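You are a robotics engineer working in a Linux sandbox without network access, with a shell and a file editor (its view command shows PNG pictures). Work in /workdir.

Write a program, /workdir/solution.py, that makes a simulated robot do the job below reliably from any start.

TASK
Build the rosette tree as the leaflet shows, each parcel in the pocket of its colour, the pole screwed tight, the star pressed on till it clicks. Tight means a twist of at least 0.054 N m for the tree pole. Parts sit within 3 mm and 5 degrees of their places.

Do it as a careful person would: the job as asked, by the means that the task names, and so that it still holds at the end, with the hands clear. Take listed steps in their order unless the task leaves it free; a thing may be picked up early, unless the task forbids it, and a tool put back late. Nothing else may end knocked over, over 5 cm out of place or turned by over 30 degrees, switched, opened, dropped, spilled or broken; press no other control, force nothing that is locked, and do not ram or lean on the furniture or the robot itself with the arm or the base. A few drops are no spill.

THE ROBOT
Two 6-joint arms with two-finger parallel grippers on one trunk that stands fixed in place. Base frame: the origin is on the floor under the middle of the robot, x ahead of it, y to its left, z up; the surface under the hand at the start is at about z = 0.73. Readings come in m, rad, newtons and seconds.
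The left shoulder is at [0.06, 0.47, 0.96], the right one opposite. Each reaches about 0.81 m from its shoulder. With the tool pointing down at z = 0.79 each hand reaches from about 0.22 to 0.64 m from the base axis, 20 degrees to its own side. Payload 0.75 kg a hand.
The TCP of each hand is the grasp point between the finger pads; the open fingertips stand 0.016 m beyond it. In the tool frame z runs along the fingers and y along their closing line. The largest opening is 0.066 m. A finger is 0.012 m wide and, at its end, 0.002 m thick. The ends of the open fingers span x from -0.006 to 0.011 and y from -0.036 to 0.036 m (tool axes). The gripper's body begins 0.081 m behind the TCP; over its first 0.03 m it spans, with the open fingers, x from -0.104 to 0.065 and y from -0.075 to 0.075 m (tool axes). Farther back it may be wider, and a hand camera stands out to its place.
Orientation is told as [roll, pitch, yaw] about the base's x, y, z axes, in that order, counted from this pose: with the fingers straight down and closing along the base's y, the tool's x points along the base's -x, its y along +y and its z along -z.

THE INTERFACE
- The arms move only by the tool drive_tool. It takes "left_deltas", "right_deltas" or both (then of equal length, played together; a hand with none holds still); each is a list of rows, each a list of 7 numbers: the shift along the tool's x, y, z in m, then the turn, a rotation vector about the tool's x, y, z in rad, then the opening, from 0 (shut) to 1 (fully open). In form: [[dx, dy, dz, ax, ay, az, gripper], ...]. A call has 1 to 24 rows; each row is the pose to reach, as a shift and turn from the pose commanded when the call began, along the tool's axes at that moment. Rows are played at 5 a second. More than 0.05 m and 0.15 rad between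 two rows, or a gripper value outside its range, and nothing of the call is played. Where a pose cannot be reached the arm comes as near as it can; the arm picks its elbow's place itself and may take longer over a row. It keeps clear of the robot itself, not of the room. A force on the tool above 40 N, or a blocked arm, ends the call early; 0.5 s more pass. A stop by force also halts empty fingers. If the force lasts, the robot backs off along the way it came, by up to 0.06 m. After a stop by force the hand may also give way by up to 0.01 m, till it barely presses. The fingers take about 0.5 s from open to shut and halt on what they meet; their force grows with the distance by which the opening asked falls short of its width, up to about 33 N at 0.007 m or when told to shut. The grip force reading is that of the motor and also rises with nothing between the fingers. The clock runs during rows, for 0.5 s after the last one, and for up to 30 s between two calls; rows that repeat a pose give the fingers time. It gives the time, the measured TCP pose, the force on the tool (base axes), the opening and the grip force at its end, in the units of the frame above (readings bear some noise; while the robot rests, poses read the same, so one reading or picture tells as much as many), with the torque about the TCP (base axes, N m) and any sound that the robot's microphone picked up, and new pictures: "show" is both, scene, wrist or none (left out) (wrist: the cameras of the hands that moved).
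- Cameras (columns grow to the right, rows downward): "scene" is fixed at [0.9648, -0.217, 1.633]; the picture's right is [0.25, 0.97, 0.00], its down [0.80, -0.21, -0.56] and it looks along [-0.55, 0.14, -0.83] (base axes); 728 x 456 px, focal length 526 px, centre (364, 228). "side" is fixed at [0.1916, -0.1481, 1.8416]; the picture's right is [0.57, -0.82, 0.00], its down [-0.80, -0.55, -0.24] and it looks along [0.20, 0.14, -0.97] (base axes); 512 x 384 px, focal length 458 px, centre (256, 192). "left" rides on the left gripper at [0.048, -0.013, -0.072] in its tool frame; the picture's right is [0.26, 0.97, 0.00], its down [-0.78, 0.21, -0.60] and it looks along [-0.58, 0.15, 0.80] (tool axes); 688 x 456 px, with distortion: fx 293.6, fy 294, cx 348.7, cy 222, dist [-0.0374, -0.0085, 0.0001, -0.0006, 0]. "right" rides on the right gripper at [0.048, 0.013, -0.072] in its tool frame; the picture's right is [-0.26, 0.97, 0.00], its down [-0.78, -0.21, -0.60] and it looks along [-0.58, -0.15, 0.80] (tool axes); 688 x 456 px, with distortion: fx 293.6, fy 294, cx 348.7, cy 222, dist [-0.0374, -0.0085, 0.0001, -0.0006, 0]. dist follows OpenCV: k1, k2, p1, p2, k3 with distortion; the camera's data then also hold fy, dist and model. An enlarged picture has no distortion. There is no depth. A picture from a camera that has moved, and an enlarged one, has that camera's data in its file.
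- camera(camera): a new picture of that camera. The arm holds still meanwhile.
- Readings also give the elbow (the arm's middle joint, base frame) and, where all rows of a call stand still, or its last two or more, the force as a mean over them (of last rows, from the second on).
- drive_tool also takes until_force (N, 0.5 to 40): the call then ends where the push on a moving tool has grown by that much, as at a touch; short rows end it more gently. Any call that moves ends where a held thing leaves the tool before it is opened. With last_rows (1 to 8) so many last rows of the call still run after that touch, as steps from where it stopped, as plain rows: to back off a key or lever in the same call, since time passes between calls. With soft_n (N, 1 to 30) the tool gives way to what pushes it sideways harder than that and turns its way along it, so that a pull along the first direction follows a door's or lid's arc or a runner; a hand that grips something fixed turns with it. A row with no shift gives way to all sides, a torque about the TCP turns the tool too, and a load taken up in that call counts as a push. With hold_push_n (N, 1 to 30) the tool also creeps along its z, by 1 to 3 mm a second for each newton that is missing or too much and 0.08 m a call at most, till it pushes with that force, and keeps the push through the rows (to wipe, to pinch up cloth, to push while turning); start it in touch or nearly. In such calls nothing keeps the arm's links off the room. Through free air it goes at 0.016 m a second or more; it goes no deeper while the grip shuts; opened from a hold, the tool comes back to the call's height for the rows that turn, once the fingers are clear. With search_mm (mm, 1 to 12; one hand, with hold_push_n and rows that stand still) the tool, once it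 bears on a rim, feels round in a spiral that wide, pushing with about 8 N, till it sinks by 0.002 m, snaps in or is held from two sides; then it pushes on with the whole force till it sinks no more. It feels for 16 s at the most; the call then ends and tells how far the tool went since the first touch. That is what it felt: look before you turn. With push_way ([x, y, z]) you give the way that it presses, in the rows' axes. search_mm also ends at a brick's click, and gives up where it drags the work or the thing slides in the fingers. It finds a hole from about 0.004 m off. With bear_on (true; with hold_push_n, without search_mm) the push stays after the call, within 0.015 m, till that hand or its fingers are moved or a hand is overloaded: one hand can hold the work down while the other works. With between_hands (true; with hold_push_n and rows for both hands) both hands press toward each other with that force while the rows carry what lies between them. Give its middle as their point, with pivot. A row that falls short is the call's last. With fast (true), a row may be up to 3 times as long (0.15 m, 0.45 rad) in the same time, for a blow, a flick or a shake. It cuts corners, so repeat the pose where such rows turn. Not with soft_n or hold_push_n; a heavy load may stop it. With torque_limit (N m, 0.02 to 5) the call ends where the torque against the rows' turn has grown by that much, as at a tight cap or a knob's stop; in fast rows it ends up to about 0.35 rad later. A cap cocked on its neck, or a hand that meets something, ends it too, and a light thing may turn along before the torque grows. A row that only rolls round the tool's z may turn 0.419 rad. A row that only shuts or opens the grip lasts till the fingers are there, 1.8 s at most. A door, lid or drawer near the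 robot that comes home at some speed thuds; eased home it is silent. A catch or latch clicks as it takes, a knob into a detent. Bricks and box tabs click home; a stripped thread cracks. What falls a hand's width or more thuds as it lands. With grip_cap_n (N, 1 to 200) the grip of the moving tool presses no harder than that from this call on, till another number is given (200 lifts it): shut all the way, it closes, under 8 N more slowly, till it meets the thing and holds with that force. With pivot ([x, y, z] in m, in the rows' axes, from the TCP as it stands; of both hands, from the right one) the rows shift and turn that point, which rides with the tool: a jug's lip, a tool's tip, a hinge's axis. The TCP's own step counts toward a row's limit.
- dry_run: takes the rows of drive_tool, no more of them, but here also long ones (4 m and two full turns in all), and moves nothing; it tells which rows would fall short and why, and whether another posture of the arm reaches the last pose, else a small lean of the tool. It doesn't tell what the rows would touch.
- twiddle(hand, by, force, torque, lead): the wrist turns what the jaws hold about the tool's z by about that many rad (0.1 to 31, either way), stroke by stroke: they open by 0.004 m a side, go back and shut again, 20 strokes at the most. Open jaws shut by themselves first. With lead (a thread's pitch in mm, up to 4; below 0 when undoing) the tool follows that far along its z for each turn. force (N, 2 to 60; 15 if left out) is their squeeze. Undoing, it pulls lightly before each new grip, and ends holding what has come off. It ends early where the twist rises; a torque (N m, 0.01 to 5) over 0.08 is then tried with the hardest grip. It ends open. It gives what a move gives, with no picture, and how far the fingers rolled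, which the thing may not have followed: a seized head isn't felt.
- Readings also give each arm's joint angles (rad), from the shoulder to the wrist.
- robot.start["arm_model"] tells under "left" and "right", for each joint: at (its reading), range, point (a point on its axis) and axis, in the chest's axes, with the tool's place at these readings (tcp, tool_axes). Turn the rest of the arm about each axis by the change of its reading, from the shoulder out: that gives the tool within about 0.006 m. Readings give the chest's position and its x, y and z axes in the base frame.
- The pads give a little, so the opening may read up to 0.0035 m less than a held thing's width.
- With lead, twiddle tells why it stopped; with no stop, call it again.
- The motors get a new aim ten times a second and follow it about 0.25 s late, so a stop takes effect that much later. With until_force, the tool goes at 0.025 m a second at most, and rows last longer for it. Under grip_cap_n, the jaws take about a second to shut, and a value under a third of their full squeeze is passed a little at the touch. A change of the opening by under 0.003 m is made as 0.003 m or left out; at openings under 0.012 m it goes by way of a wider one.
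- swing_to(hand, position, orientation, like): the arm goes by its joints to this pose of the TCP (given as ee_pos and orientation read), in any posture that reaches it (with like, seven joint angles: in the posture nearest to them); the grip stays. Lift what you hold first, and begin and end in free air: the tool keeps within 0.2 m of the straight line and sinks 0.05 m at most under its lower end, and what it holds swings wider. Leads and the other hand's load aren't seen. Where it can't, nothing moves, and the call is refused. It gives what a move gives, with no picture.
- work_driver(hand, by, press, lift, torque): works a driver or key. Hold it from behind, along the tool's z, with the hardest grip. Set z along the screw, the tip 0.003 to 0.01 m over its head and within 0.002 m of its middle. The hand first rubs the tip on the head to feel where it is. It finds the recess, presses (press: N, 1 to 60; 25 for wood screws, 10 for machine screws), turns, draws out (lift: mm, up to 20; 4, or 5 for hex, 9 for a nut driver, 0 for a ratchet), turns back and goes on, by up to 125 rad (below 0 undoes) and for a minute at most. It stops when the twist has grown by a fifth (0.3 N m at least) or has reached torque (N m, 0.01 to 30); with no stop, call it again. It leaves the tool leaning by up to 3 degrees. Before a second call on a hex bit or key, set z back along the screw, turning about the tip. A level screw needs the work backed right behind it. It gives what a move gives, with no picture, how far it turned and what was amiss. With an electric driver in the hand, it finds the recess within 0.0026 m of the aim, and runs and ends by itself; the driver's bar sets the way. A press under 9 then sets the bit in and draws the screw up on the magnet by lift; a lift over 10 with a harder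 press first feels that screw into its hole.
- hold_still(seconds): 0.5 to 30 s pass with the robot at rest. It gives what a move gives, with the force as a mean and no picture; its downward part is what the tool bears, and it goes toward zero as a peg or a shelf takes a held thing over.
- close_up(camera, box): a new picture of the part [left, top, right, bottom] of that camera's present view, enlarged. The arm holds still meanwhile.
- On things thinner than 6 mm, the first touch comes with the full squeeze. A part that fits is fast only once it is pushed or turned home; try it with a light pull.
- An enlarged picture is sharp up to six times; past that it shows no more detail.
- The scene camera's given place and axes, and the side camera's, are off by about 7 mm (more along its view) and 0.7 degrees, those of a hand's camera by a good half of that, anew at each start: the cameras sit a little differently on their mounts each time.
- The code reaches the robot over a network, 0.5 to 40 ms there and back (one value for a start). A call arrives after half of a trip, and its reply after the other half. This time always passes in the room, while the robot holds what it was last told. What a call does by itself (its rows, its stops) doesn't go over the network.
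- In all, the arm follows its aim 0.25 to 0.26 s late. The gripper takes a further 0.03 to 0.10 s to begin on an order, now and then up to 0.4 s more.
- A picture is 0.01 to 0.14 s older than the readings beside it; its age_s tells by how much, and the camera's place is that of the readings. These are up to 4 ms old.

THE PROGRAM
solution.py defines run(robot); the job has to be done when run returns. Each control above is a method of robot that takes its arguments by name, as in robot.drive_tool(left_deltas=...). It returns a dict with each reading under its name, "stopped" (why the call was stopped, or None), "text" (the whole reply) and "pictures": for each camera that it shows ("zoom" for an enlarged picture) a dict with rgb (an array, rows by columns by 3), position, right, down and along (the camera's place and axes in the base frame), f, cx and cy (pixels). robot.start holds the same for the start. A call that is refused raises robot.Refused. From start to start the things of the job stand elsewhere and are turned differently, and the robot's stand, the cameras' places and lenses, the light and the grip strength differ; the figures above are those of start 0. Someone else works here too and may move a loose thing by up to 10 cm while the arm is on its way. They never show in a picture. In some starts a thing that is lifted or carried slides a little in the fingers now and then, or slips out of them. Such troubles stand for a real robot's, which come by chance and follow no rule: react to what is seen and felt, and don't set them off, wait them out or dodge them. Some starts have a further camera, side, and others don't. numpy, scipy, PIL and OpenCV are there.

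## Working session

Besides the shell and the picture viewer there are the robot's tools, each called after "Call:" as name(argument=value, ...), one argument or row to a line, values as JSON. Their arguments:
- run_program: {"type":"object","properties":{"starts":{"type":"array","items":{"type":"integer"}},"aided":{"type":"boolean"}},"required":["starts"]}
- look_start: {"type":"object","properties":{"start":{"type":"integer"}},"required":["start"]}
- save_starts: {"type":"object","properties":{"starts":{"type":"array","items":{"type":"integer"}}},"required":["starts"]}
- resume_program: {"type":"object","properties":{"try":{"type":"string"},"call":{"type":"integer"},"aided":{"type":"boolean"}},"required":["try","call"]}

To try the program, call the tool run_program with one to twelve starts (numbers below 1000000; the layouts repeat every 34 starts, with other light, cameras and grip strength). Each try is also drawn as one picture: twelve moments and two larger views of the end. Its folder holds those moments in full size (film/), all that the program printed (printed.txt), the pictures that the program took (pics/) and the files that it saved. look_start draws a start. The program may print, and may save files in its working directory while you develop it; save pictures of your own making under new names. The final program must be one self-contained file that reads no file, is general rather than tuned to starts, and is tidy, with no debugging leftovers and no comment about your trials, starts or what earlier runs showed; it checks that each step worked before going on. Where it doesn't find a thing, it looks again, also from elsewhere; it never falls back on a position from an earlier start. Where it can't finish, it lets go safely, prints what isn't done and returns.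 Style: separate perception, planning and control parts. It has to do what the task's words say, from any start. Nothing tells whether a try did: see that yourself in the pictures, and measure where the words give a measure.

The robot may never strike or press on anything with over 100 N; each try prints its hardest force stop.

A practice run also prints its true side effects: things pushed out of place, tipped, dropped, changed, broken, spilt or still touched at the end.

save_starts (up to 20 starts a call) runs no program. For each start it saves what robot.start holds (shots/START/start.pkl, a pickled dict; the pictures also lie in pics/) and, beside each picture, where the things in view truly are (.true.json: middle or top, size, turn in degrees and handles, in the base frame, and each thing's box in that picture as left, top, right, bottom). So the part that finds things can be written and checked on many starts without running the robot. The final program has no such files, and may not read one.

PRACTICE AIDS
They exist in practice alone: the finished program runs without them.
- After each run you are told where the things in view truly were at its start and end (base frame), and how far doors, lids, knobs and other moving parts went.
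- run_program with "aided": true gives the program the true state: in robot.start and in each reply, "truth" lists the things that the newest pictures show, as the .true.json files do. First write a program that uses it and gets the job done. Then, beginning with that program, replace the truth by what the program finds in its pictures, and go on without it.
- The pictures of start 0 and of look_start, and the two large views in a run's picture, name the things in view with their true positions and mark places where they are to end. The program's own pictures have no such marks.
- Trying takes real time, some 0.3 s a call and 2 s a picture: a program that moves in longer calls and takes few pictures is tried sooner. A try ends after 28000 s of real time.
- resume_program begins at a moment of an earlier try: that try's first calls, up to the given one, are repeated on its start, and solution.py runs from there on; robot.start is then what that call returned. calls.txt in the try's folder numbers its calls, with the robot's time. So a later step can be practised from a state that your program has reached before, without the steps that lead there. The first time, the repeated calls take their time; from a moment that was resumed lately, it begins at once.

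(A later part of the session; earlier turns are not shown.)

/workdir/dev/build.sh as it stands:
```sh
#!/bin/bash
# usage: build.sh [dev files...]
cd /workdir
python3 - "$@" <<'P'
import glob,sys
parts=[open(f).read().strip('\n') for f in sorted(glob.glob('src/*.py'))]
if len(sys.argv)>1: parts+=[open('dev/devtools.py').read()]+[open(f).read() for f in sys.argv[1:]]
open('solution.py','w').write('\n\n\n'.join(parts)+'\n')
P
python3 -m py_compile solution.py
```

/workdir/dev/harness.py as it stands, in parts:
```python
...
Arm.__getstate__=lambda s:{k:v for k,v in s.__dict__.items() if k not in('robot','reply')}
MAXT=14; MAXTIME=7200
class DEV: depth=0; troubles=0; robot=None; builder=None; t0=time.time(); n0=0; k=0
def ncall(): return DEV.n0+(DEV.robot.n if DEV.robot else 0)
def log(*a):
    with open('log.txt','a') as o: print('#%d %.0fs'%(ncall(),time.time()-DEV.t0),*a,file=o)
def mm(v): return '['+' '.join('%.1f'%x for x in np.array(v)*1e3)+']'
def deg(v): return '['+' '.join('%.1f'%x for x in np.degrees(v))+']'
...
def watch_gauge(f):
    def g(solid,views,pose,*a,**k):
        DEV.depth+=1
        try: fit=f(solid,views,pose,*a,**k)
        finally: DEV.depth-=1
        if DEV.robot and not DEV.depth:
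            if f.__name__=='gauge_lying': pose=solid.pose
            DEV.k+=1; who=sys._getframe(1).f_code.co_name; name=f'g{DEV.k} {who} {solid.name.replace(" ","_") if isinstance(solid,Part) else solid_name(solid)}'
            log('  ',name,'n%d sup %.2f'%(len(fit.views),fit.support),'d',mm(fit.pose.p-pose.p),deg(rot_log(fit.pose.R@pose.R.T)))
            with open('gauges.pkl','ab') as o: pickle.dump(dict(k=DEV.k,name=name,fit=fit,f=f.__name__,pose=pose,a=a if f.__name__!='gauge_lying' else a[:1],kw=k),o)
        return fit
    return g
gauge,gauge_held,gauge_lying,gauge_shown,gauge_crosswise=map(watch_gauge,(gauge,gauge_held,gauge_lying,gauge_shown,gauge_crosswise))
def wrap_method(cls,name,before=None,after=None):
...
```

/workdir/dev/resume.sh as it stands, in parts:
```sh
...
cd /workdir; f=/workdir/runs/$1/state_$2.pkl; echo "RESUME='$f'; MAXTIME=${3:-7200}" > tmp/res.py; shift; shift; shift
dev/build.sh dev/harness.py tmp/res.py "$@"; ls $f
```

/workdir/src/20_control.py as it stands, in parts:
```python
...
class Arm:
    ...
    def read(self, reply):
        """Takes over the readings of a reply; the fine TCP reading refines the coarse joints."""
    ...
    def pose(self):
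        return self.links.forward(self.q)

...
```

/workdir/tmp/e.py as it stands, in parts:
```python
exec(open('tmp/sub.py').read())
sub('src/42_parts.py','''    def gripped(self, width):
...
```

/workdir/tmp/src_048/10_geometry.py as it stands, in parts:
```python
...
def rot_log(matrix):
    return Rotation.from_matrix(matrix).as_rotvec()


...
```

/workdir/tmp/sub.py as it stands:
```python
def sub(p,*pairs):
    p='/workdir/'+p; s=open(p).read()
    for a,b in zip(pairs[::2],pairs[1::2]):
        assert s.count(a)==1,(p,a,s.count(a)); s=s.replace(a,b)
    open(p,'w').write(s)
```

```bash
cd /workdir && cat src/30_views.py src/35_fit.py src/47_gauge.py
```

```text
# =============================================================================================
# Perception: pictures and self-calibration
# =============================================================================================

class View:
    """A picture with its camera; `read` is the camera's pose as told, `pose` the true one."""

    def __init__(self, picture, side):
        self.side = side
        self.rgb = np.ascontiguousarray(picture["rgb"])
        f = picture["f"]
        self.K = np.array([[f, 0, picture["cx"]], [0, picture.get("fy", f), picture["cy"]], [0, 0, 1.0]])
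        self.dist = np.array(picture.get("dist", np.zeros(5)), float)
        axes = np.array([picture["right"], picture["down"], picture["along"]]).T
        self.read = self.pose = Pose(Rotation.from_matrix(axes).as_matrix(), picture["position"])
        self.size = self.rgb.shape[1::-1]
        self.screens = []

    def moved(self, change):
        """The same picture with a corrected camera pose; what screens the camera rides along."""
        view = copy.copy(self)
        view.pose, view.screens = change @ self.pose, [(solid, change @ pose) for solid, pose in self.screens]
        return view

    def blurred(self, sigma):
        return self.blurred_to(max(-1, round(2 * math.log2(sigma))))

    @functools.lru_cache(8)
    def blurred_to(self, half_octaves):
        return cv2.GaussianBlur(self.rgb.astype(np.float32), (0, 0), 2 ** (half_octaves / 2))

    def project(self, points):
        """Pixels of world points; those behind or far beside the camera land outside."""
        local = (np.asarray(points) - self.pose.p) @ self.pose.R
        xy = local[..., :2] / np.maximum(local[..., 2:], 1e-4)
        r2 = np.minimum((xy ** 2).sum(-1, keepdims=True), 3.0)
        xy = xy * (1 + r2 * (self.dist[0] + r2 * self.dist[1]))
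        return xy * [self.K[0, 0], self.K[1, 1]] + self.K[:2, 2]

    def normalised(self, pixels):
        pixels = np.asarray(pixels, float).reshape(-1, 1, 2)
        return cv2.undistortPointsIter(pixels, self.K, self.dist, None, None, (3, 20, 1e-9))[:, 0]

    def rays(self, pixels):
        xy = self.normalised(pixels)
        return unit(np.c_[xy, np.ones(len(xy))]) @ self.pose.R.T

    def onto_level(self, pixels, height):
        rays = self.rays(pixels)
        return self.pose.p + rays * ((height - self.pose.p[2]) / rays[:, 2:])

    def inside(self, pixels, border=0):
        return ((pixels >= border) & (pixels <= np.array(self.size) - 1 - border)).all(-1)


def find_features(view, sift):
    """SIFT features away from the black fingers: normalised places and descriptors."""
    grey = cv2.cvtColor(view.rgb, cv2.COLOR_RGB2GRAY)
    bright = np.percentile(grey, 80)
    dark = (cv2.GaussianBlur(view.rgb.max(2), (0, 0), 1.5) < 0.33 * bright).astype(np.uint8)
    dark = cv2.dilate(cv2.morphologyEx(dark, cv2.MORPH_OPEN, np.ones((15, 15))), np.ones((17, 17)))
    keys, descriptors = sift.detectAndCompute(cv2.convertScaleAbs(grey, alpha=140 / bright), 1 - dark)
    return view.normalised([k.pt for k in keys]), np.sqrt(descriptors / descriptors.sum(1, keepdims=True))


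def match_features(first, second):
    """Index pairs of features that look alike and agree on one relative pose."""
    distance = np.sqrt(np.maximum(2 - 2 * first[1] @ second[1].T, 0))
    best, nearest = distance.argmin(1), np.partition(distance, 1, axis=1)
    mutual = distance.argmin(0)[best] == np.arange(len(best))
    a = np.flatnonzero((nearest[:, 0] < 0.78 * nearest[:, 1]) & mutual)
    if len(a) < 16:
        return []
    _, agree = cv2.findEssentialMat(first[0][a], second[0][best[a]], np.eye(3), cv2.USAC_FAST, 0.99, 0.003, 300)
    if agree is None or agree.sum() < 12:
        return []
    a = a[agree.ravel() > 0]
    return zip(a, best[a])


def find_tracks(views):
    """Features seen in three views or more, as arrays: view index, track index, normalised place."""
    sift = cv2.SIFT_create(1000, contrastThreshold=0.02, enable_precise_upscale=True)
    features = [find_features(view, sift) for view in views]
    track_of = {}
    for i, j in itertools.combinations(range(len(views)), 2):
        for a, b in match_features(features[i], features[j]):
            one, other = track_of.setdefault((i, a), {i: a}), track_of.setdefault((j, b), {j: b})
            if not one.keys() & other.keys():
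                one.update(other)
                track_of.update(dict.fromkeys(other.items(), one))
    tracks = [t for t in {id(t): t for t in track_of.values()}.values() if len(t) >= 3]
    seen = [(i, k, features[i][0][a]) for k, track in enumerate(tracks) for i, a in track.items()]
    return tuple(np.array(column) for column in zip(*seen))


def sum_by(index, values):
    total = np.zeros((index.max() + 1,) + values.shape[1:])
    np.add.at(total, index, values)
    return total


def calibrate(arms, views):
    """Finds each arm's encoder offsets and its camera's mounting error by bundle adjustment.

    Gives the features' places in the world.
    """
    view_of, track_of, seen = find_tracks(views)
    prior = np.tile([0.03, 0.02, 0.02, 0.06, 0.06, 0.06] + [0.004] * 3 + [0.007] * 2, len(arms))

    def cameras(x):
        for arm, error in zip(arms.values(), x.reshape(len(arms), -1)):
            arm.offsets, arm.lens_error = error[:6].copy(), Pose(rot_exp([*error[9:], 0]), error[6:9])
        poses = [arms[v.side].true_camera(v) for v in views]
        return np.array([c.p for c in poses]), np.array([c.R for c in poses])

    x = np.zeros(len(prior))
    P, R = cameras(x)
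    rays = unit(np.einsum("nij,nj->ni", R[view_of], np.c_[seen, np.ones(len(seen))]))
    across = np.eye(3) - rays[:, :, None] * rays[:, None, :]
    points = np.linalg.solve(sum_by(track_of, across + 1e-3 * np.eye(3)),
                             sum_by(track_of, across @ P[view_of][..., None] + 1e-3 * (P[view_of] + 0.4 * rays)[..., None]))[..., 0]
    f = views[0].K[0, 0]
    for step in range(14):
        P, R = cameras(x)
        moves = [cameras(x + 1e-6 * e) for e in np.eye(len(x))]
        by_error = np.stack([np.c_[p - P, rot_log(r @ R.transpose(0, 2, 1))] for p, r in moves], -1) / 1e-6
        offset = points[track_of] - P[view_of]
        local = np.einsum("nji,nj->ni", R[view_of], offset)
        depth = np.maximum(local[:, 2:], 0.03)
        miss = (local[:, :2] / depth - seen) * f
        slope = np.concatenate([np.tile(np.eye(2), (len(miss), 1, 1)), -(local[:, :2] / depth)[..., None]], 2)
        J_point = f / depth[..., None] * slope @ R[view_of].transpose(0, 2, 1)
        J_error = np.concatenate([-J_point, np.cross(J_point, offset[:, None])], 2) @ by_error[view_of]
        size = np.linalg.norm(miss, axis=1)
        weight = ((local[:, 2] > 0.03) / (1 + (size / max(0.6, 16 * 0.6 ** step)) ** 2) / 0.25)[:, None, None]
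        to_error, to_point = (weight * J_error).transpose(0, 2, 1), (weight * J_point).transpose(0, 2, 1)
        inverse = np.linalg.inv(sum_by(track_of, to_point @ J_point) + 100 * np.eye(3))
        coupling, pull = sum_by(track_of, to_error @ J_point), sum_by(track_of, to_point @ miss[..., None])
        reduced = coupling @ inverse
        H = (to_error @ J_error).sum(0) + np.diag(prior ** -2) - (reduced @ coupling.transpose(0, 2, 1)).sum(0)
        g = (to_error @ miss[..., None]).sum(0)[:, 0] + x / prior ** 2 - (reduced @ pull).sum(0)[:, 0]
        change = -np.linalg.solve(H, g)
        points -= (inverse @ (pull + (change @ coupling)[..., None]))[..., 0]
        x += change
    for view, p, r in zip(views, *cameras(x)):
        view.pose, view.tool = Pose(r, p), arms[view.side].links.forward(view.motor + arms[view.side].offsets)
    return points[sum_by(track_of, 1.0 * (size < 1)) >= 3]
# =============================================================================================
# Perception: fitting a shape's edges to pictures
# =============================================================================================

def sample(image, pixels):
    pixels = pixels.astype(np.float32)
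    return cv2.remap(image, pixels[..., 0], pixels[..., 1], cv2.INTER_LINEAR, borderMode=cv2.BORDER_REPLICATE)


def in_sight(view, points, screens, border=4):
    """Which points are in a picture and not behind any of the screens, each a solid with its pose."""
    seen = view.inside(view.project(points), border)
    for screen, place in screens:
        back = place.inverse()
        seen &= ~screen.hides(back.apply(points), back.apply(view.pose.p))
    return seen


class Edges:
    """A solid's outline in one view: pixels, their normals, and how they follow a change of pose."""

    def __init__(self, solid, pose, view, spacing, screens):
        eye = view.pose.p
        points, along = solid.outline(pose.inverse().apply(eye), spacing)
        points, along = pose.apply(points), along @ pose.R.T
        seen = in_sight(view, points, screens)
        points, along, self.pixels = points[seen], along[seen], view.project(points[seen])
        slope = (view.project(points[:, None] + 1e-5 * np.eye(3)) - self.pixels[:, None]) / 1e-5
        self.by_pose = np.concatenate([slope, np.cross((points - pose.p)[:, :, None], slope, axis=1)], 1)
        tangent = np.einsum("ni,nij->nj", along, slope)
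        self.normals = unit(tangent[:, ::-1] * [1, -1] + 1e-9)
        self.scale = view.K[0, 0] / np.linalg.norm(points - eye, axis=1)
        self.weights = np.minimum(np.linalg.norm(tangent, axis=1) / self.scale, 1)
        self.view = view

    def profiles(self, reach, count=15):
        """The strength of the picture's edges at offsets, in pixels, across the outline."""
        step = max(0.5, reach * np.median(self.scale) / count)
        image = self.view.blurred(0.8 * step)
        offsets = np.arange(-count - 1, count + 2) * step
        colours = sample(image, self.pixels[:, None] + offsets[:, None] * self.normals[:, None])
        change = colours[:, 2:] - colours[:, :-2]
        change = np.linalg.norm(change + 1.5 * (change - change.mean(2, keepdims=True)), axis=2)
        return offsets[1:-1], change, colours.mean(2)[:, 1:-1] + 25

    def find(self, reach):
        """For each point the offset of the likeliest edge, and its weight."""
        offsets, change, brightness = self.profiles(reach)
        strength = change / brightness
        strength = strength / (strength + 0.25)
        peak = (change[:, 1:-1] >= change[:, :-2]) & (change[:, 1:-1] > change[:, 2:])
        score = (strength ** 2 * np.exp(-2 * (offsets / offsets[-1]) ** 2))[:, 1:-1] * peak
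        rows, best = np.arange(len(score)), score.argmax(1) + 1
        a, b, c = (change[rows, best + k] for k in (-1, 0, 1))
        fine = np.clip(0.5 * (c - a) / np.maximum(2 * b - a - c, 1e-6), -0.5, 0.5)
        return offsets[best] + fine * (offsets[1] - offsets[0]), strength[rows, best] * peak.any(1)

    def evidence(self, changes, grain):
        """How well the outline lies on edges after each of many small changes of pose."""
        step = max(1.0, grain * np.median(self.scale))
        image = self.view.blurred(0.7 * step)
        pixels = self.pixels + np.einsum("ki,nij->knj", changes, self.by_pose)
        one, other = (sample(image, pixels + side * step * self.normals) for side in (-1, 1))
        change = one - other
        change = np.linalg.norm(change + 1.5 * (change - change.mean(2, keepdims=True)), axis=2)
        strength = change / ((one + other).mean(2) / 2 + 25)
        return (strength / (strength + 0.5) * self.view.inside(pixels)) @ self.weights


class Fit:
    """A solid's pose as found in some views; `support` is the share of its outline that is there."""

    LEAST_OUTLINE = 0.03

    def __init__(self, solid, views, pose, spread, spacing=0.001, screens=()):
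        """`spread` is how far the pose may be from the guess: shifts and turns in base axes, or their covariance."""
        self.solid, self.views, self.spread, self.spacing = solid, views, spread, spacing
        self.guess = self.pose = pose
        self.prior = np.diag(np.array(spread, float) ** -2) if np.ndim(spread) == 1 else np.linalg.inv(spread)
        self.screens = [[*screens, *view.screens] for view in views]
        self.support = self.score = 0.0

    def edges(self):
        found = [Edges(self.solid, self.pose, v, self.spacing, s) for v, s in zip(self.views, self.screens)]
        return [edges for edges in found if len(edges.pixels)]

    def move(self, change):
        self.pose = Pose(rot_exp(change[3:]) @ self.pose.R, self.pose.p + change[:3])

    def search(self, radius, grain, axes=np.eye(3)[:2], turns=np.zeros((1, 3))):
        """Tries all shifts within a radius along two axes, each with some small turns."""
        steps = np.arange(-int(radius / grain), int(radius / grain) + 1) * grain
        shifts = np.array([s for s in itertools.product(steps, steps) if math.hypot(*s) <= radius]) @ axes
        changes, edges = np.c_[np.repeat(shifts, len(turns), 0), np.tile(turns, (len(shifts), 1))], self.edges()
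        if edges:
            scores = sum(e.evidence(changes, grain) for e in edges) / max(
                sum(e.weights.sum() for e in edges), self.LEAST_OUTLINE / self.spacing)
            self.move(changes[scores.argmax()])
            self.score, self.guess = scores.max(), self.pose
        return self

    def refine(self, reaches=(0.002, 0.0012, 0.0007, 0.0005)):
        for reach in reaches:
            edges = self.edges()
            if not edges:
                break
            found = [e.find(reach) for e in edges]
            scale = np.concatenate([e.scale for e in edges])
            miss = np.concatenate([offsets for offsets, _ in found]) / scale
            strength = np.concatenate([strength for _, strength in found])
            share = np.concatenate([e.weights for e in edges])
            J = np.concatenate([np.einsum("nij,nj->ni", e.by_pose, e.normals) for e in edges]) / scale[:, None]
            drift = np.r_[self.pose.p - self.guess.p, rot_log(self.pose.R @ self.guess.R.T)]
            change, noise = np.zeros(6), np.hypot(0.0002, 1 / scale)
            for width in (0.6, 0.4, 0.3, 0.25):
                left = miss - J @ change
                weight = share * strength / noise ** 2 / (1 + (left / np.maximum(width * reach, 0.5 / scale)) ** 2) ** 2
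                self.information = J.T @ (weight[:, None] * J) + self.prior
                change = np.linalg.solve(self.information, J.T @ (weight * miss) - self.prior @ drift)
            self.move(change)
            there = (np.abs(miss - J @ change) < noise) & (strength > 0.25)
            self.support = there @ share / max(share.sum(), self.LEAST_OUTLINE / self.spacing)
        return self


def best_refined(fits, count):
    """The best supported fit among so many of those that have scored highest in their search."""
    fits = sorted(fits, key=lambda fit: -fit.score)[:count]
    return max((fit.refine((0.003, 0.002, 0.0012, 0.0008)) for fit in fits), key=lambda fit: fit.support)


def best_fit(solid, views, guesses, reach, screens=()):
    """The best supported fit of a solid that starts from one of several poses with their spreads."""
    fits = [Fit(solid, views, pose, spread, 0.002, screens).search(reach, 0.002) for pose, spread in guesses]
    return best_refined(fits, 4 + len(fits) // 12)


def clearly_better(fit, rival, margin):
    return rival if rival.support > fit.support + margin else fit
# =============================================================================================
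# Perception: measuring things from close by
# =============================================================================================

def sight_axes(view, point):
    """The line of sight to a point, and the level and the rising direction square to it."""
    ray = unit(point - view.pose.p)
    side = unit(np.cross(UP, ray))
    return np.array([ray, side, np.cross(ray, side)])


def gauge(solid, views, pose, spread, reach, screens=()):
    """Fits a solid to close views, seeking it across the first line of sight and then along it."""
    ray, side, rise = sight_axes(views[0], pose.apply(solid.middle))
    steep = ray[2] < -0.35
    axes = np.array([side, np.cross(side, UP) if steep else rise])
    fits = [Fit(solid, views, pose, spread, screens=screens).refine()]
    for radii in ([reach], [0.003], [reach, 0.004]):
        fit = Fit(solid, views[:1], pose, spread, screens=screens)
        for radius in radii:
            fit.search(radius, radius / 8, axes).refine()
        if len(views) > 1:
            fit = Fit(solid, views, fit.pose, spread, screens=screens).search(0.006, 0.0007, np.array([ray, side])).refine()
        fits.append(fit)
    return max(fits, key=lambda fit: fit.support - 0.15 * (pose.gap(fit.pose)[0] / reach) ** 2)


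def gauge_lying(part, views, rivals, reach, screens):
    """Fits a part where it is believed to lie, and tries some rival poses if that is not convincing."""
    fit = gauge(part.solid, views, part.pose, part.spread, reach, screens)
    if fit.support > part.sure + 0.2:
        return fit
    rival = best_fit(part.solid, views, rivals, 1.4 * reach, screens)
    return clearly_better(fit, gauge(part.solid, views, rival.pose, rival.spread, 0.004, screens), 0.06)


def bearings(view, solid, pose, least, screens):
    """How a view has to be moved to agree with a solid whose pose is taken as known."""
    fit = gauge(solid, [view], pose, [0.004] * 3 + [0.012] * 3, 0.014, screens)
    if fit.support < least:
        raise Trouble("the watching hand does not find its bearings")
    return pose @ fit.pose.inverse()


def anchored_on_base(view, scene, screens=()):
    """A view corrected by the base, so that views from far apart agree."""
    return view.moved(bearings(view, BASE, scene.base, 0.5, [*scene.others(), *screens]))


def meeting(fits, pose, point):
    """From fits to one view each, how far a solid's point is from where the lines of sight meet, and how each one misses."""
    guess = pose.apply(point)
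    shifts = [fit.pose.apply(point) - guess for fit in fits]
    across = [axes[1:].T @ axes[1:] for axes in (sight_axes(fit.views[0], fit.pose.apply(point)) for fit in fits)]
    weights = [fit.support ** 2 * plane for fit, plane in zip(fits, across)]
    met = np.linalg.solve(sum(weights) + 0.005 * np.eye(3), sum(weight @ shift for weight, shift in zip(weights, shifts)))
    return met, [plane @ (met - shift) for plane, shift in zip(across, shifts)]


def gauge_crosswise(solid, views, pose, spread, reach, screens):
    """Fits a solid to each view alone, lets the lines of sight to it meet, and then fits it to all."""
    shift, misses = meeting([gauge(solid, [view], pose, spread, reach, screens) for view in views], pose, solid.middle)
    views = [view.moved(Pose(None, np.clip(miss, -0.0015, 0.0015))) for view, miss in zip(views, misses)]
    return Fit(solid, views, pose.shifted(shift), spread, screens=screens).refine()


def gauge_pivoting(attempt, pose, tool, shifts, free=True):
    """Fits a thing between the fingers, `free` to have tipped; `attempt` makes a fit from a pose and its spread."""
    closing, pads = tool.R[:, 1], tool.apply(PADS)
    spread = np.zeros((6, 6))
    spread[:3, :3], spread[3:, 3:] = shifts, free * (0.1 ** 2 * np.outer(closing, closing) + 0.03 ** 2 * np.eye(3))
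    fit = attempt(pose, spread + 1e-8 * np.eye(6))
    if fit.support > 0.7 or not free:
        return fit
    rivals = [attempt(pose.turned(rot_exp(angle * closing), pads), fit.spread) for angle in (-0.6, -0.4, -0.2, -0.1, 0.1, 0.2, 0.4, 0.6)]
    return clearly_better(fit, max(rivals, key=lambda rival: rival.support), 0.12)


def gauge_held(part, view, pose, screens):
    """Fits a part in the hand whose camera took the view. It may have slid, but hardly come nearer."""
    ray, side, _ = sight_axes(view, view.tool.p)
    shifts = 0.003 ** 2 * np.outer(UP, UP) + 0.0007 ** 2 * (np.eye(3) - np.outer(ray, ray))

    def attempt(start, spread):
        fit = Fit(part.gripped(view.width), [view], start, spread, screens=screens)
        return fit.search(0.005, 0.0006, np.array([side, UP])).refine()
    return gauge_pivoting(attempt, pose, view.tool, shifts, part.shows_tilt)


def gauge_rim(rosette, view, pose, tool, width, screens):
    """Fits a rosette in the other hand to one view, however it is turned, tipped and squashed."""
    closing, axes, spread = tool.R[:, 1], sight_axes(view, pose.p), [0.005] * 3 + [0.04] * 3
    solids = [rosette.gripped(width, k / 8) for k in range(8)]

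    def attempt(angle):
        start, turns = pose.turned(rot_exp(angle * closing), tool.apply(PADS)), np.outer(np.arange(-2, 3) * 0.04, closing)
        fits = [Fit(solid, [view], start.shifted(depth * axes[0]), spread, 0.002, screens).search(0.009, 0.0015, axes[1:], turns)
                for solid in solids for depth in (-0.005, 0, 0.005)]
        return best_refined(fits, 6)
    fit = attempt(0)
    if fit.support < 0.65:
        fit = clearly_better(fit, max(map(attempt, (-0.4, -0.2, 0.2, 0.4)), key=lambda rival: rival.support), 0.08)
    fits = [Fit(fit.solid.squashed(factor), [view], fit.pose, spread, screens=screens) for factor in np.linspace(0.94, 1.06, 5)]
    return max((fit.refine((0.003, 0.002)).refine() for fit in fits), key=lambda fit: fit.support)


def gauge_shown(part, views, pose, hand, width, screens):
    """The pose of a part in the other hand, which hides some of it wherever the two are, and the support for it."""
    def attempt(start, spread):
        whole = part.solid.joined((shape, start.inverse() @ place) for shape, place in hand)
        return gauge_crosswise(whole, views, start, spread, 0.008, screens)

    tool = hand[0][1]
    if part.kind != "rosette":
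        tilted = gauge_pivoting(attempt, pose, tool, 0.004 ** 2 * np.eye(3)).pose
        fit = attempt(pose.turned(tilted.R @ pose.R.T, tool.apply(PADS)), [0.004] * 3 + [0.003] * 3)
        return fit.pose, fit.support
    fits = [gauge_rim(part, view, pose, tool, width, [*screens, *hand]) for view in views]
    turn = np.mean([rot_log(fit.pose.R @ pose.R.T) for fit in fits], axis=0)
    shift, _ = meeting(fits, pose, part.tip)
    return pose.turned(rot_exp(turn), pose.apply(part.tip)).shifted(shift), min(fit.support for fit in fits)


def gauge_gap(view, base, screens):
    """How high the pole's foot stands over the base: the uppermost edge that crosses the pole's front."""
    _, side, _ = sight_axes(view, base.p)
    angles = np.linspace(-0.9, 0.9, 25)[:, None]
    arc = base.p + 0.005 * (np.cos(angles) * np.cross(UP, side) + np.sin(angles) * side)
    arc = arc[in_sight(view, arc - 0.001 * UP, screens)]
    if len(arc) < 5:
        raise Trouble("the pole's foot is hidden")
    heights = np.arange(-0.001, 0.009, 0.0001)
    colours = np.log(sample(view.blurred(1), view.project(arc + heights[:, None, None] * base.R[:, 2])) + 6).mean(1)
    edges = np.linalg.norm(colours[4:] - colours[:-4], axis=1)
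    return heights[2:-2][edges > 0.12].max(initial=0.0) - 0.0002
```

```bash
cd /workdir && cat src/42_parts.py src/60_crew.py
```

```text
# =============================================================================================
# The parts and where they are believed to be
# =============================================================================================

def block(half_x, half_y, low, high, corner=0):
    """A box with rounded upright edges, from millimetres: its middle, half sizes and corner radius."""
    return Pose(None, [0, 0, (low + high) / 2000]), np.array([half_x, half_y, (high - low) / 2]) / 1000, corner / 1000


def drum(radius, low, high):
    return block(radius, radius, low, high, radius)


def turned_rests(rotation, height, period):
    return [(rot_z(a) @ rotation, height) for a in np.arange(0, period - 0.01, np.pi / 12)]


class Grasp:
    """The tool's pose in a part's frame, with a point between the pads on the part's axis.

    Lengths are given in millimetres. The closing fingers turn a `skew` away, which leaves the grasp
    `firm`. A grasp that is not `exact` only serves to shift a part.
    """

    def __init__(self, cost, width, lean, pad, height, turn=Pose(), skew=0, exact=True):
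        R = tool_axes(0, lean)
        self.pose = Pose(rot_z(skew)) @ turn @ Pose(R, (UP * height - R @ [pad[0], 1, pad[1]]) / 1000)
        self.cost, self.width, self.lean = cost + 5 * abs(skew), width * (1 + 0.7 * abs(skew)) / 1000, lean
        self.firm = Grasp(cost, width, lean, pad, height) if skew else self
        self.exact = exact and not skew


LEAN_COSTS = {0.92: 0, 0.78: 0, 0.65: 0.3, 1.05: 0.5, 1.25: 1, 1.5: 1, 0.5: 0.5, 0.3: 0.5, 0.1: 0.7,
              -0.15: 1, -0.45: 2, -0.7: 3, -0.85: 3}


def tip_grasps(depth):
    return [Grasp(cost, 22, lean, (3.5 + 3 * math.sin(lean), 12.3), -depth) for lean, cost in LEAN_COSTS.items()]


class Part:
    """A loose part, with the pose in which it is believed to be and how far that may be off.

    middle:   the point on its axis that is seen as its middle from above
    rests:    its usual ways to lie on a level surface, each a rotation and the height of the middle
    falls:    its further ways to lie after a fall
    wobble:   how far it may tilt from those
    turns:    in how many ways round its axis it looks the same
    blocks:   the room that it takes
    height:   by how much it makes the tree grow
    tip:      the point that meets its seat, or the pole, first
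    squeeze:  the grip that it bears, in newtons
    sight:    the radius round the fingertips that a close picture of it takes in
    strides:  how far ahead of it the hand goes, step by step, between two looks as it enters the pole
    entered:  how deep the pole has to be in it before it can be slid down
    shows_tilt: whether the holding hand's camera can tell how it has tipped between the fingers
    sure:     the share of its outline that a close picture has to show
    tippings: the angles by which it may have tipped over its foot's edge
    """

    wobble, turns, size, sight, shows_tilt, sure, falls, tippings = 0.004, 24, "", 0.02, True, 0.52, [], [0.3]
    strides, entered = (0.003, 0.0055, 0.008), 0.0048

    def __init__(self, colour):
        self.colour, self.name = colour, f"{self.size} {colour} {self.kind}".strip()
        self.pose, self.spread, self.placed = None, None, False

    @property
    def centre(self):
        return self.pose.apply([0, 0, self.middle])

    @property
    def tip(self):
        return -self.height * UP

    def gripped(self, width, phase=None):
        """Its shape between fingers at some width; with its pleats, if it has any and their phase is given."""
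        return self.solid

    def blocks_at(self, pose):
        return [(pose, shape) for shape in self.blocks]

    def alike(self, pose):
        return [pose @ Pose(rot_z(2 * np.pi * k / self.turns)) for k in range(self.turns)]

    def tipped(self, pose):
        return [pose @ Pose().turned(rot_exp(angle * np.cross(UP, way)), self.tip + self.radius * way)
                for angle in self.tippings for way in map(level, np.arange(8) * np.pi / 4)]


class Parcel(Part):
    kind, solid, blocks, turns, sure = "parcel", PARCEL, [block(13, 13, -24, 0)], 4, 0.62
    radius, middle, height, squeeze, sight = 0.013, -0.012, 0.024, 8, 0.028
    rests, falls = turned_rests(np.eye(3), 0.012, np.pi / 2), turned_rests(rot_y(np.pi / 2), 0.013, 2 * np.pi)
    grasps = [Grasp(cost + more, 26, lean, (4, pad), -depth, skew=skew)
              for lean, cost in {0.35: 0, 0.6: 0.3, 0.1: 0.5, 0.8: 1, 0.95: 1.5, 1.2: 2, -0.25: 1.5, -0.55: 3}.items()
              for pad, depth, more in [(10, 6, 0), (10, 2, 1), (17, 9, 3)] for skew in (0, -0.15, 0.15, -0.3, 0.3, -0.5, 0.5)]
    grasps += [Grasp(7, 37, lean, (4, 10), -6, Pose(rot_z(np.pi / 4))) for lean in (0.35, 0.6, 0.7, 0.8, 0.95, 1.2)]


class Pole(Part):
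    kind, solid, blocks, wobble, shows_tilt = "pole", POLE, [drum(5, -236.5, 0)], 0.04, False
    radius, middle, height, squeeze, sight = 0.005, -0.22, POLE_LENGTH, 15, 0.13
    rests, tip, tippings = [(np.eye(3), 0.017)], -(POLE_LENGTH + STUD_LENGTH) * UP, [0.04, 0.08]
    grasps = [Grasp(cost + more, 14, lean, (3.5, 6), -depth)
              for lean, cost in [(1.4, 0), (1.2, 1)] for depth, more in [(105, 0), (60, 1)]]


class Trunk(Part):
    kind, solid, blocks = "trunk", TRUNK, [drum(13, -50, 0)]
    radius, middle, height, squeeze, sight = 0.013, -0.025, 0.05, 14, 0.045
    rests, falls = [(np.eye(3), 0.025)], turned_rests(rot_y(np.pi / 2), 0.013, 2 * np.pi)
    grasps = [Grasp(cost, 26, lean, (3.5, 8), -10) for lean, cost in LEAN_COSTS.items()]


class Bead(Part):
    kind, solid, blocks = "bead", BEAD, [drum(11, -10, 0)]
    radius, middle, height, squeeze = 0.010, -0.005, 0.01, 18
    rests, grasps = [(np.eye(3), 0.005)], tip_grasps(4.5)


class Rosette(Part):
    kind, middle, height, squeeze, shows_tilt = "rosette", -0.017, 0.015, 1, False
    grasps, strides, entered = tip_grasps(5.8), (0.003,), 0.0105

    def __init__(self, rank):
        radius, foot = 68 - 7.2 * rank, 24 - 0.6 * rank
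        self.pleats, self.sure = (radius, 24.6 - 0.75 * rank, 27 - 3 * rank // 2), [0.38, 0.29][rank % 2]
        self.size = ["giant", "huge", "large", "medium", "small", "little", "tiny"][rank]
        self.solid, self.blocks = rosette_solid(radius, foot), [drum(11, -15, 0), drum(radius, -foot, -11)]
        self.radius, self.rests = radius / 1000, [(np.eye(3), foot / 1000 + self.middle)]
        super().__init__(["green", "cream"][rank % 2])

    def gripped(self, width, phase=None):
        solid = self.solid if phase is None else pleated_solid(*self.pleats, phase)
        return solid.squashed(np.interp(width, [0.015, 0.018, 0.021], [0.75, 0.905, 0.95]))


class Star(Part):
    kind, solid, turns, wobble, tip = "star", STAR, 2, 0.1, np.zeros(3)
    blocks = [drum(10, 0, 16), block(4, 15, 6, 28), block(4, 8, 28, 52)]
    radius, middle, height, squeeze, sight = 0.013, 0.008, 0.0135, 14, 0.042
    rests, falls = turned_rests(rot_y(np.pi / 2 + 0.14), 0.0108, 2 * np.pi), turned_rests(np.eye(3), 0.008, np.pi)
    grasps = [Grasp(cost + more + abs(spin), 29, lean, (3, 9), height,
                    Pose().turned(rot_exp([spin, 0, 0]), UP * 0.027), exact=not spin)
              for lean, cost in {1.4: 0, 1.57: 0.3, 1.15: 1, -1.4: 1, -1.57: 1.3, -1.15: 2}.items()
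              for height, more in [(14, 0), (19, 0.5)] for spin in (0, 0.8 * np.pi, -0.8 * np.pi)]


class Scene:
    """The workplace: the mat's corners, the leaflet, base, cup and small posts, and the parts in order.

    `refuted` lists the places at which a close look did not find a part.
    """

    def __init__(self):
        self.mat = self.leaflet = self.base = self.cup = None
        self.posts, self.refuted, self.pole = [], [], Pole("wooden")
        self.parts = [Parcel(colour) for colour in ("blue", "red") * 2] + [self.pole, Trunk("brown")]
        for rank in range(7):
            self.parts += [Rosette(rank), Bead("red") if rank < 6 else Star("gold")]

    @property
    def mat_top(self):
        return self.base.p[2] - BASE_HEIGHT

    def loose(self):
        return [part for part in self.parts if not part.placed]

    def due(self):
        """The loose parts that are like the one to be placed next."""
        wanted = self.parts[len(self.parts) - len(self.loose())]
        return [part for part in self.loose() if part.name == wanted.name]

    def move_base(self, pose):
        """Corrects the base's pose, and with it those of all that has been put on it."""
        for part in self.parts:
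            if part.placed:
                part.pose = pose @ self.base.inverse() @ part.pose
        self.base = pose

    def beyond_mat(self, point):
        """How far a point lies outside the mat, and the way out across the nearest edge."""
        outside = np.r_[self.mat[0] - point[:2], point[:2] - self.mat[1]]
        return outside.max(), level([np.pi, -np.pi / 2, 0, np.pi / 2][outside.argmax()])

    def resting_poses(self, part, xy, rests):
        """The poses in which a part can rest at a place, flat or leaning on the mat's edge, with their spreads."""
        (beyond, out), step, slack = self.beyond_mat(xy), MAT - TABLE, 0.004
        floor = BASE_HEIGHT * (np.abs(self.base.inverse().apply([*xy, MAT])[:2]).max() < 0.06)
        tilts = np.linspace(1.0, math.asin(min(0.8, step / (2 * part.radius))), 100)
        for rotation, height in rests:
            ways = [(floor, 0.0)] * int(beyond < slack) + [(-step, 0.0)] * int(beyond > part.radius - slack)
            overhangs = step / np.tan(tilts) - part.radius * np.cos(tilts) + height * np.sin(tilts)
            if -slack < beyond < overhangs[-1] + slack:
                leaning = np.interp(beyond + slack * np.array([-1, 0, 1]), np.maximum.accumulate(overhangs), tilts)
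                ways += [(part.radius * math.sin(tilt) - step, tilt) for tilt in leaning]
            for foot, tilt in ways:
                R, wobble = rot_exp(np.cross(UP, out) * tilt) @ rotation, part.wobble + tilt ** 2 / 2
                yield (Pose(R, np.r_[xy, self.mat_top + foot + height * math.cos(tilt)] - R[:, 2] * part.middle),
                       [0.006, 0.006, 0.003, wobble, wobble, 0.3])

    def cocked_poses(self, part):
        """The poses, with their spreads, in which a part may have stuck on the pole's top."""
        top, tilts = self.pole.pose, [0 * UP] + [angle * level(k * np.pi / 4) for angle in (0.2, 0.4) for k in range(8)]
        return [(top @ Pose(rot_exp(tilt), -depth * UP) @ Pose(None, -part.tip), [0.004] * 3 + [0.1] * 3)
                for tilt in tilts for depth in (0.007, 0.003, 0.011)]

    def rival_poses(self, part):
        """Other poses, with their spreads, that a part may have about its believed place."""
        if self.pole.placed and np.linalg.norm(part.pose.apply(part.tip) - self.pole.pose.p) < 0.018:
            return self.cocked_poses(part)
        spread = np.maximum(part.spread, [0.003] * 3 + [0.06] * 3)
        rivals = [(pose, spread) for pose in [part.pose, *part.tipped(part.pose)]]
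        rivals += self.resting_poses(part, part.centre[:2], part.rests + part.falls)
        return [(pose.shifted(rise * UP), spread) for pose, spread in rivals for rise in (0, -0.005, 0.005)]

    def seat(self, part):
        """The pose in which a part that is due belongs. The far pockets are filled first, while the way is free."""
        if part.kind == "parcel":
            pockets = [self.base @ Pose(None, floor + UP * part.height) for colour, floor in POCKETS if colour == part.colour]
            filled = sum(other.placed for other in self.parts if other.name == part.name)
            return sorted(pockets, key=lambda pocket: -pocket.p[0])[filled]
        grown = sum(other.height for other in self.parts[self.parts.index(self.pole) + 1:] if other.placed)
        height = {"pole": POLE_LENGTH, "star": POLE_LENGTH - part.height}.get(part.kind, grown + part.height)
        return self.base @ Pose(None, UP * height)

    def screens(self):
        """The tall things that hide others."""
        return [(LEAFLET, self.leaflet)] + [(part.solid, part.pose) for part in self.parts if part.placed]

    def others(self, but=None):
        """All the parts that may hide one of them."""
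        return [(part.solid, part.pose) for part in self.parts if part.pose and part is not but]

    def ground(self):
        """The table, the mat and the deck on which the robot's arms stand, as blocks with their frames."""
        half = (self.mat[1] - self.mat[0]) * 500
        return [(Pose(None, [0.6, 0, self.mat_top + TABLE - MAT]), block(1000, 1500, -200, 0)),
                (Pose(None, np.r_[self.mat.mean(0), self.mat_top]), block(*half, -200, 0)),
                (Pose(None, [-0.11, 0, 0.845]), block(300, 1000, -300, 0))]

    def tree(self):
        """The base in its fence and what has been put on it."""
        return [(self.base, block(*size)) for size in [(60, 60, -30, 0), (70, 28, -30, -10), (28, 70, -30, -10)]] + [
            shape for part in self.parts if part.placed for shape in part.blocks_at(part.pose)]

    def things(self, but=None):
        """All else that stands on the table."""
        fixed = [(self.leaflet @ Pose(None, [0.05, 0, 0]), block(50, 218, 0, 335))]
        fixed += [(post, drum(4, -20, 0)) for post in self.posts] + [(self.cup, drum(15, -32, 0))] * bool(self.cup)
        return fixed + [shape for part in self.loose() if part.pose and part is not but for shape in part.blocks_at(part.pose)]
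# =============================================================================================
# Control: getting about, looking, taking and letting go
# =============================================================================================

class Crew:
    """Both arms in the scene. `taken` is the run by which the last part was picked up."""

    def __init__(self, robot):
        self.arms = {side: Arm(robot, side) for side in ("left", "right")}
        self.arms["left"].mate, self.arms["right"].mate = self.arms["right"], self.arms["left"]
        self.scene = Scene()
        self.planner = Planner(self.scene, list(self.arms.values()))
        self.casts, self.surveys, self.taken = {}, 0, None

    @property
    def holder(self):
        return next((arm for arm in self.arms.values() if arm.part), None)

    def travel(self, arm, goal):
        """Swings to some joint angles by a free route."""
        if goal is None:
            raise Trouble(f"a pose is out of the {arm.side} arm's reach")
        for stop in route(Figure(arm, arm.width, loaded=True), self.planner.room(arm), arm.q, goal):
            start = arm.q
            count = int(np.abs((stop - start) * [1, 1, 1, 0.5, 0.5, 0.3]).max()) + 1
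            for k in range(1, count + 1):
                arm.swing(start + (stop - start) * k / count)

    def park(self, arm):
        parked = posture(arm, *PARKED)
        if np.abs(arm.q - parked).max() > 0.1:
            self.travel(arm, parked)

    def watch(self, arm, stops, point, radius):
        """Close pictures of a place from each of some postures."""
        views = []
        for q in stops:
            self.travel(arm, q)
            views.append(arm.look(point, radius))
        return views

    # ----- surveys

    def first_survey(self):
        """Looks the table over, calibrates the arms from the pictures and finds everything."""
        scene, views = self.scene, []
        self.surveys += 1
        for arm in self.arms.values():
            arm.swing(posture(arm, *PARKED))
        for arm in self.arms.values():
            for q in survey_postures(arm, self.surveys - 1):
                arm.swing(q)
                views.append(arm.look())
            arm.swing(posture(arm, *PARKED))
        scene.leaflet = find_leaflet(calibrate(self.arms, views))
        self.casts = {side: colour_cast([view for view in views if view.side == side]) for side in self.arms}
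        finder = Finder(scene, views, self.casts, scene.screens())
        scene.mat, scene.base = finder.find_mat(), finder.find_base()
        finder.find_parts(scene.parts)
        scene.posts = finder.find_posts()

    def survey(self, parts):
        """Looks the table over again for some parts."""
        views = []
        self.surveys += 1
        for arm in self.arms.values():
            self.park(arm)
        for arm in self.arms.values():
            arm.grip(FULL_OPENING)
            for q in survey_postures(arm, self.surveys - 1):
                if self.planner.room(arm).clearance(Figure(arm, arm.width).at(q)) > 0.02:
                    self.travel(arm, q)
                    views.append(arm.look())
            self.park(arm)
        Finder(self.scene, views, self.casts, self.scene.screens()).find_parts(parts)

    # ----- taking and letting go

    def check_lying(self, part, views, reach):
        """Brings a lying part's pose up to date from close pictures."""
        screens = [*self.scene.others(part), (BASE, self.scene.base)]
        fit = gauge_lying(part, views, self.scene.rival_poses(part), reach, screens)
        if fit.support < part.sure:
            self.scene.refuted.append(part.centre[:2])
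            part.pose = None
            raise Missing(f"the {part.name} is not where it was seen")
        part.pose, part.spread = min(part.alike(fit.pose), key=lambda pose: pose.gap(part.pose)[1]), fit.spread

    def check_held(self, arm, radius=0.02):
        """Brings the held part's pose in the hand up to date; gives the picture."""
        part = arm.part
        view = arm.look(arm.pose.apply(PADS), max(radius, part.sight))
        fit = gauge_held(part, view, arm.pose @ arm.hold, self.scene.others(part))
        if fit.support < 0.9 * part.sure:
            raise Askew(f"the {part.name} does not sit well in the hand")
        arm.hold = arm.pose.inverse() @ fit.pose
        return view

    def take(self, part, run):
        """Picks a part up, looking at it closely on the way."""
        arm, grasp, way_in = run.arm, run.grasp.pose, run.poses[0].p - run.poses[-1].p
        part.pose = planned = run.poses[-1] @ grasp.inverse()

        def confirm(views, reach, slack):
            self.check_lying(part, views, reach)
            shift, turn = planned.gap(part.pose)
            if shift > slack or turn > 0.25:
                raise Trouble(f"the {part.name} has shifted")

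        self.park(arm.mate)
        arm.grip(run.opening)
        tools = poses_around(run.poses[0], (0, 20, 40), (-35, 0, 35), (-20, 0, 20))
        targets, seen_at = [(part.solid, planned)], run.poses[-1].apply(PADS)
        stops = vantages(arm, self.planner.room(arm), tools, run.joints[0], targets, self.scene.others(part), run.poses[-1])
        views = self.watch(arm, stops, seen_at, part.sight + 0.015)
        confirm(views, 0.01, 0.008)
        self.travel(arm, arm.links.inverse((part.pose @ grasp).shifted(way_in), arm.q))
        arm.line((part.pose @ grasp).shifted(way_in / 5), pace=0.6)
        arm.nudge((part.pose @ grasp).shifted(way_in / 10))
        confirm(views + [arm.look(seen_at, part.sight + 0.004)], 0.004, 0.012)
        arm.home_in(part.pose @ grasp, lead=way_in / 20, tolerance=0.001)
        arm.relax()
        miss = arm.pose.inverse() @ part.pose @ grasp
        self.taken = run._replace(poses=[(part.pose @ grasp).shifted(way_in), part.pose @ grasp])
        arm.grip(run.grasp.width + 0.006, rows=2)
        arm.grip(0, rows=7, grip_cap_n=part.squeeze)
        arm.part, arm.hold, part.pose = part, Pose(miss.R, miss.p * [1, 0, 1]) @ run.grasp.firm.pose.inverse(), None
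        arm.line(arm.pose.shifted(UP * HOVER), pace=0.6)

    def let_go(self, arm, opening, way_out):
        """Opens the fingers and draws them off; gives a close picture of the part left behind."""
        part, seen_at = arm.part, arm.pose.apply(PADS)
        arm.relax()
        part.pose, arm.part = arm.pose @ arm.hold, None
        arm.grip(opening, rows=4)
        arm.line(arm.pose.shifted(way_out), pace=0.6)
        return arm.look(seen_at, part.sight + 0.01)

    def put_down(self, arm, spot=None):
        """Lays the held part on a spot, or on free mat, or else where it came from, however it has slid in the fingers."""
        part = arm.part
        spots = [spot] if spot else itertools.islice(self.planner.spots(part), 40 * (part.kind != "pole"))
        run = cheapest(self.planner.take(arm, part, self.taken.grasp.firm, spot) for spot in spots) or self.taken
        tool = run.poses[-1]
        lying, points = tool @ run.grasp.firm.pose.inverse(), part.solid.quads.reshape(-1, 3)
        self.travel(arm, arm.links.inverse(tool.shifted(HOVER * UP), run.joints[-1]))
        with contextlib.suppress(Askew):
            self.check_held(arm)
        foot, meant = (tool @ arm.hold).apply(points), lying.apply(points)
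        tool = tool.shifted(np.r_[(lying.apply(part.tip) - (tool @ arm.hold).apply(part.tip))[:2], meant[:, 2].min() - foot[:, 2].min()])
        arm.line(tool.shifted(0.01 * UP), pace=0.6)
        arm.home_in(tool.shifted(0.001 * UP), tolerance=0.0015)
        view = self.let_go(arm, run.opening, run.poses[0].p - run.poses[-1].p)
        part.pose, part.spread = lying, [0.006, 0.006, 0.003, part.wobble, part.wobble, 0.3]
        self.check_lying(part, [view], 0.01)

    def get_clear(self, arm):
        """Draws a hand back from whatever it is close to. What is well on the pole is let go."""
        part, pole = arm.part, self.scene.pole
        if part and pole.placed:
            x, y, z = pole.pose.inverse().apply((arm.pose @ arm.hold).apply(part.tip))
            if z < -0.018 and math.hypot(x, y) < 0.01:
                arm.part = None
        if self.planner.room(arm).clearance(Figure(arm, arm.width, loaded=True).at(arm.q)) < 0.01:
            if arm.opening == 0 and not arm.part:
                arm.grip(min(arm.width + WIDE_GAP, FULL_OPENING))
            with contextlib.suppress(Trouble):
                arm.line(arm.pose.shifted(0.03 * UP) if arm.part else backed_off(arm.pose), pace=0.5)
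```

```bash
cd /workdir && python3 - <<'P'
exec(open('tmp/sub.py').read())
sub('dev/harness.py',
"        if DEV.robot and not DEV.depth:\n            if f.__name__=='gauge_lying'",
"""        if f.__name__ in('gauge_rim','gauge_crosswise'): DEV.inner.append(fit)
        if f.__name__=='gauge_shown':
            inner,DEV.inner=DEV.inner,[]
            if DEV.robot:
                for one in (inner if solid.kind=='rosette' else inner[-1:]):
                    DEV.k+=1; name=f'g{DEV.k} {sys._getframe(2).f_code.co_name} {solid.name.replace(" ","_")}'
                    log('  ',name,'n%d sup %.2f'%(len(one.views),one.support),'d',mm(one.pose.p-pose.p),deg(rot_log(one.pose.R@pose.R.T)))
                    with open('gauges.pkl','ab') as o: pickle.dump(dict(k=DEV.k,name=name,fit=one,f=f.__name__,pose=pose,a=a,kw=k),o)
            return fit
        if not DEV.depth: DEV.inner=[]
        if DEV.robot and not DEV.depth:\n            if f.__name__=='gauge_lying'""",
"gauge,gauge_held,gauge_lying,gauge_shown,gauge_crosswise=map(watch_gauge,(gauge,gauge_held,gauge_lying,gauge_shown,gauge_crosswise))",
"gauge,gauge_held,gauge_lying,gauge_shown,gauge_crosswise,gauge_rim=map(watch_gauge,(gauge,gauge_held,gauge_lying,gauge_shown,gauge_crosswise,gauge_rim))",
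"MAXT=14;","MAXT=24;","class DEV: depth=0;","class DEV: inner=[]; depth=0;")
P
dev/build.sh dev/harness.py && cat tmp/mock.py | head -80; cat dev/devtools.py | head -50
```

```text
exec(open('tmp/d3.py').read())
cv2.setNumThreads(1)
# logic and planner dry run with a perfect robot
class MF:
    def __init__(s,pose,spread=None): s.pose=pose; s.support=0.9; s.spread=[.004]*6
def _move(a,q): a.motor=np.array(q); a.aim_joints=a.motor; a.aim=a.links.forward(a.motor); N[0]+=1
def _play(a,c,**o):
    _move(a,c[-1]); a.width=a.opening if a.opening else 0.02
    if 'torque_limit' in o: raise Resisted('x')
    a.sounds.append('snap')
Arm.play=_play; Arm.lag=lambda a,q,w:np.zeros(6)
def _aim(a,q): _move(a,q); return True
Arm.aim_at=_aim; Arm.interrupted=lambda a:False
def _look(a,*k): N[0]+=1; v=types.SimpleNamespace(screens=[],pose=a.camera_at(a.pose).pose,tool=a.pose); v.moved=lambda c:v; return v
Arm.look=_look
anchored_on_base=lambda v,*a:v; bearings=lambda *a:Pose()
gauge=lambda s,v,p,*a:MF(p); gauge_held=gauge_shown=gauge_crosswise=gauge; gauge_gap=lambda *a:0.0
gauge_lying=lambda part,*a:MF(part.pose)
Builder.seek_on_tree=lambda s,p:None
Builder.survey=lambda s,parts:(_ for _ in ()).throw(KeyboardInterrupt())
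_re=Builder.run_errand
def re_(b,e):
    out.append('%s%s:%s%.0f%s'%(e.part.name[:3],e.part.kind[:1],e.take.arm.side[0].upper(),e.cost,'*' if e.spot else '')); _re(b,e)
checkpoint=lambda *a:None; log=lambda *a:None
Builder.run_errand=re_
def _t(s,*a):
    Exception.__init__(s,*a)
    if not isinstance(s,Resisted): out.append('T<%s>'%a[0])
Trouble.__init__=_t
_pw=Builder.post_watcher
def pw(b,run,tools,targets,*k):
    S=_pw(b,run,tools,targets,*k); w=run.arm.mate; p=targets[0][1].p
    c=[w.camera_at(w.links.forward(q)).pose.p-p for q in S]
    (W if targets[0][0] is POLE_TOP else WF).append([round(np.degrees(angle_between(c[0]*[1,1,0],c[1]*[1,1,0])))]+[round(np.linalg.norm(x)*100) for x in c])
    return S
Builder.post_watcher=pw
def fresh(old):
    s=Scene()
    for k in 'mat leaflet base cup posts'.split(): setattr(s,k,getattr(old,k))
    left=list(old.parts)
    for p in s.parts:
        o=next(o for o in left if o.name==p.name); left.remove(o); p.pose,p.spread=o.pose,o.spread
    return s
_route=route
def route(f,room,s,g,*m):
    if m: out.append("Tm%.3f"%m[0])
    try: return _route(f,room,s,g,*m)
    except Trouble:
        pickle.dump((b,f,room,s,g),open("tmp/route.pkl","wb")); out.append("T"+traceback.extract_stack()[-3].name+traceback.extract_stack()[-4].name); raise
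for st in map(int,sys.argv[1:]):
    N=[0]; out=[]; W=[]; t=time.process_time()
    b=Builder(FakeRobot(st)); b.scene=b.planner.scene=fresh(pickle.load(open(f'tmp/scene_{st}.pkl','rb'))); WF=[]
    for a in b.arms.values(): a.motor=posture(a,*PARKED); a.reply={'stopped':None,a.side+'_grasp_force':0}
    b.SETBACKS=4
    try: b.build(); b.finish()
    except KeyboardInterrupt: pass
    W=np.array(W or [[0,0,0]])
    print(st,'left',len(b.scene.loose()),'calls',N[0],'cpu %.0f'%(time.process_time()-t),'sep',W[:,0].min(),W[:,0].max(),'dist',W[:,1:].min(),W[:,1:].max(),'foot',WF[:1],' '.join(o for o in out if o[0]=='T' or o[-1]=='*' or float(o.split(':')[1][1:])>4),flush=True)
import pickle, time, os, sys
np.set_printoptions(precision=4, suppress=True, linewidth=200)
class Rec:
    """records calls"""
    def __init__(s, robot): s._r=robot; s.start=robot.start; s.Refused=robot.Refused; s.log=[]; s.n=0; s.n0=0
    def __getattr__(s, name):
        f=getattr(s._r,name)
        def call(**kw):
            r=f(**kw); s.n+=1
            with open('calls.log','a') as o:
                o.write(f"#{s.n+s.n0} {name} "+str({k:(len(v) if k.endswith('deltas') else v) for k,v in kw.items()})[:200]+' | '+' ; '.join(l for l in r.get('text','').split('\n') if not l.startswith(('left_','right_','chest')))+'\n')
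            return r
        return call
def view_pack(v):
    d={k:x for k,x in v.__dict__.items() if k not in('cache','screens')}
    for k in list(d):
        if isinstance(d[k],Pose): d[k]=('pose',d[k].R,d[k].p)
    d['rgb']=cv2.imencode('.png',v.rgb)[1]
    return d
def view_unpack(d):
    v=View.__new__(View); v.__dict__.update({k:(Pose(x[1],x[2]) if isinstance(x,tuple) and len(x)==3 and isinstance(x[0],str) else x) for k,x in d.items()}); v.rgb=cv2.imdecode(d['rgb'],1); v.cache={}; v.screens=[(fingers(v.width),v.tool)] if hasattr(v,'width') else []; return v
def save_views(name, views, **extra): pickle.dump(dict(views=[view_pack(v) for v in views], **extra), open(name,'wb'))
def load_views(name):
    d=pickle.load(open(name,'rb')); d['views']=[view_unpack(v) for v in d['views']]; return d
```

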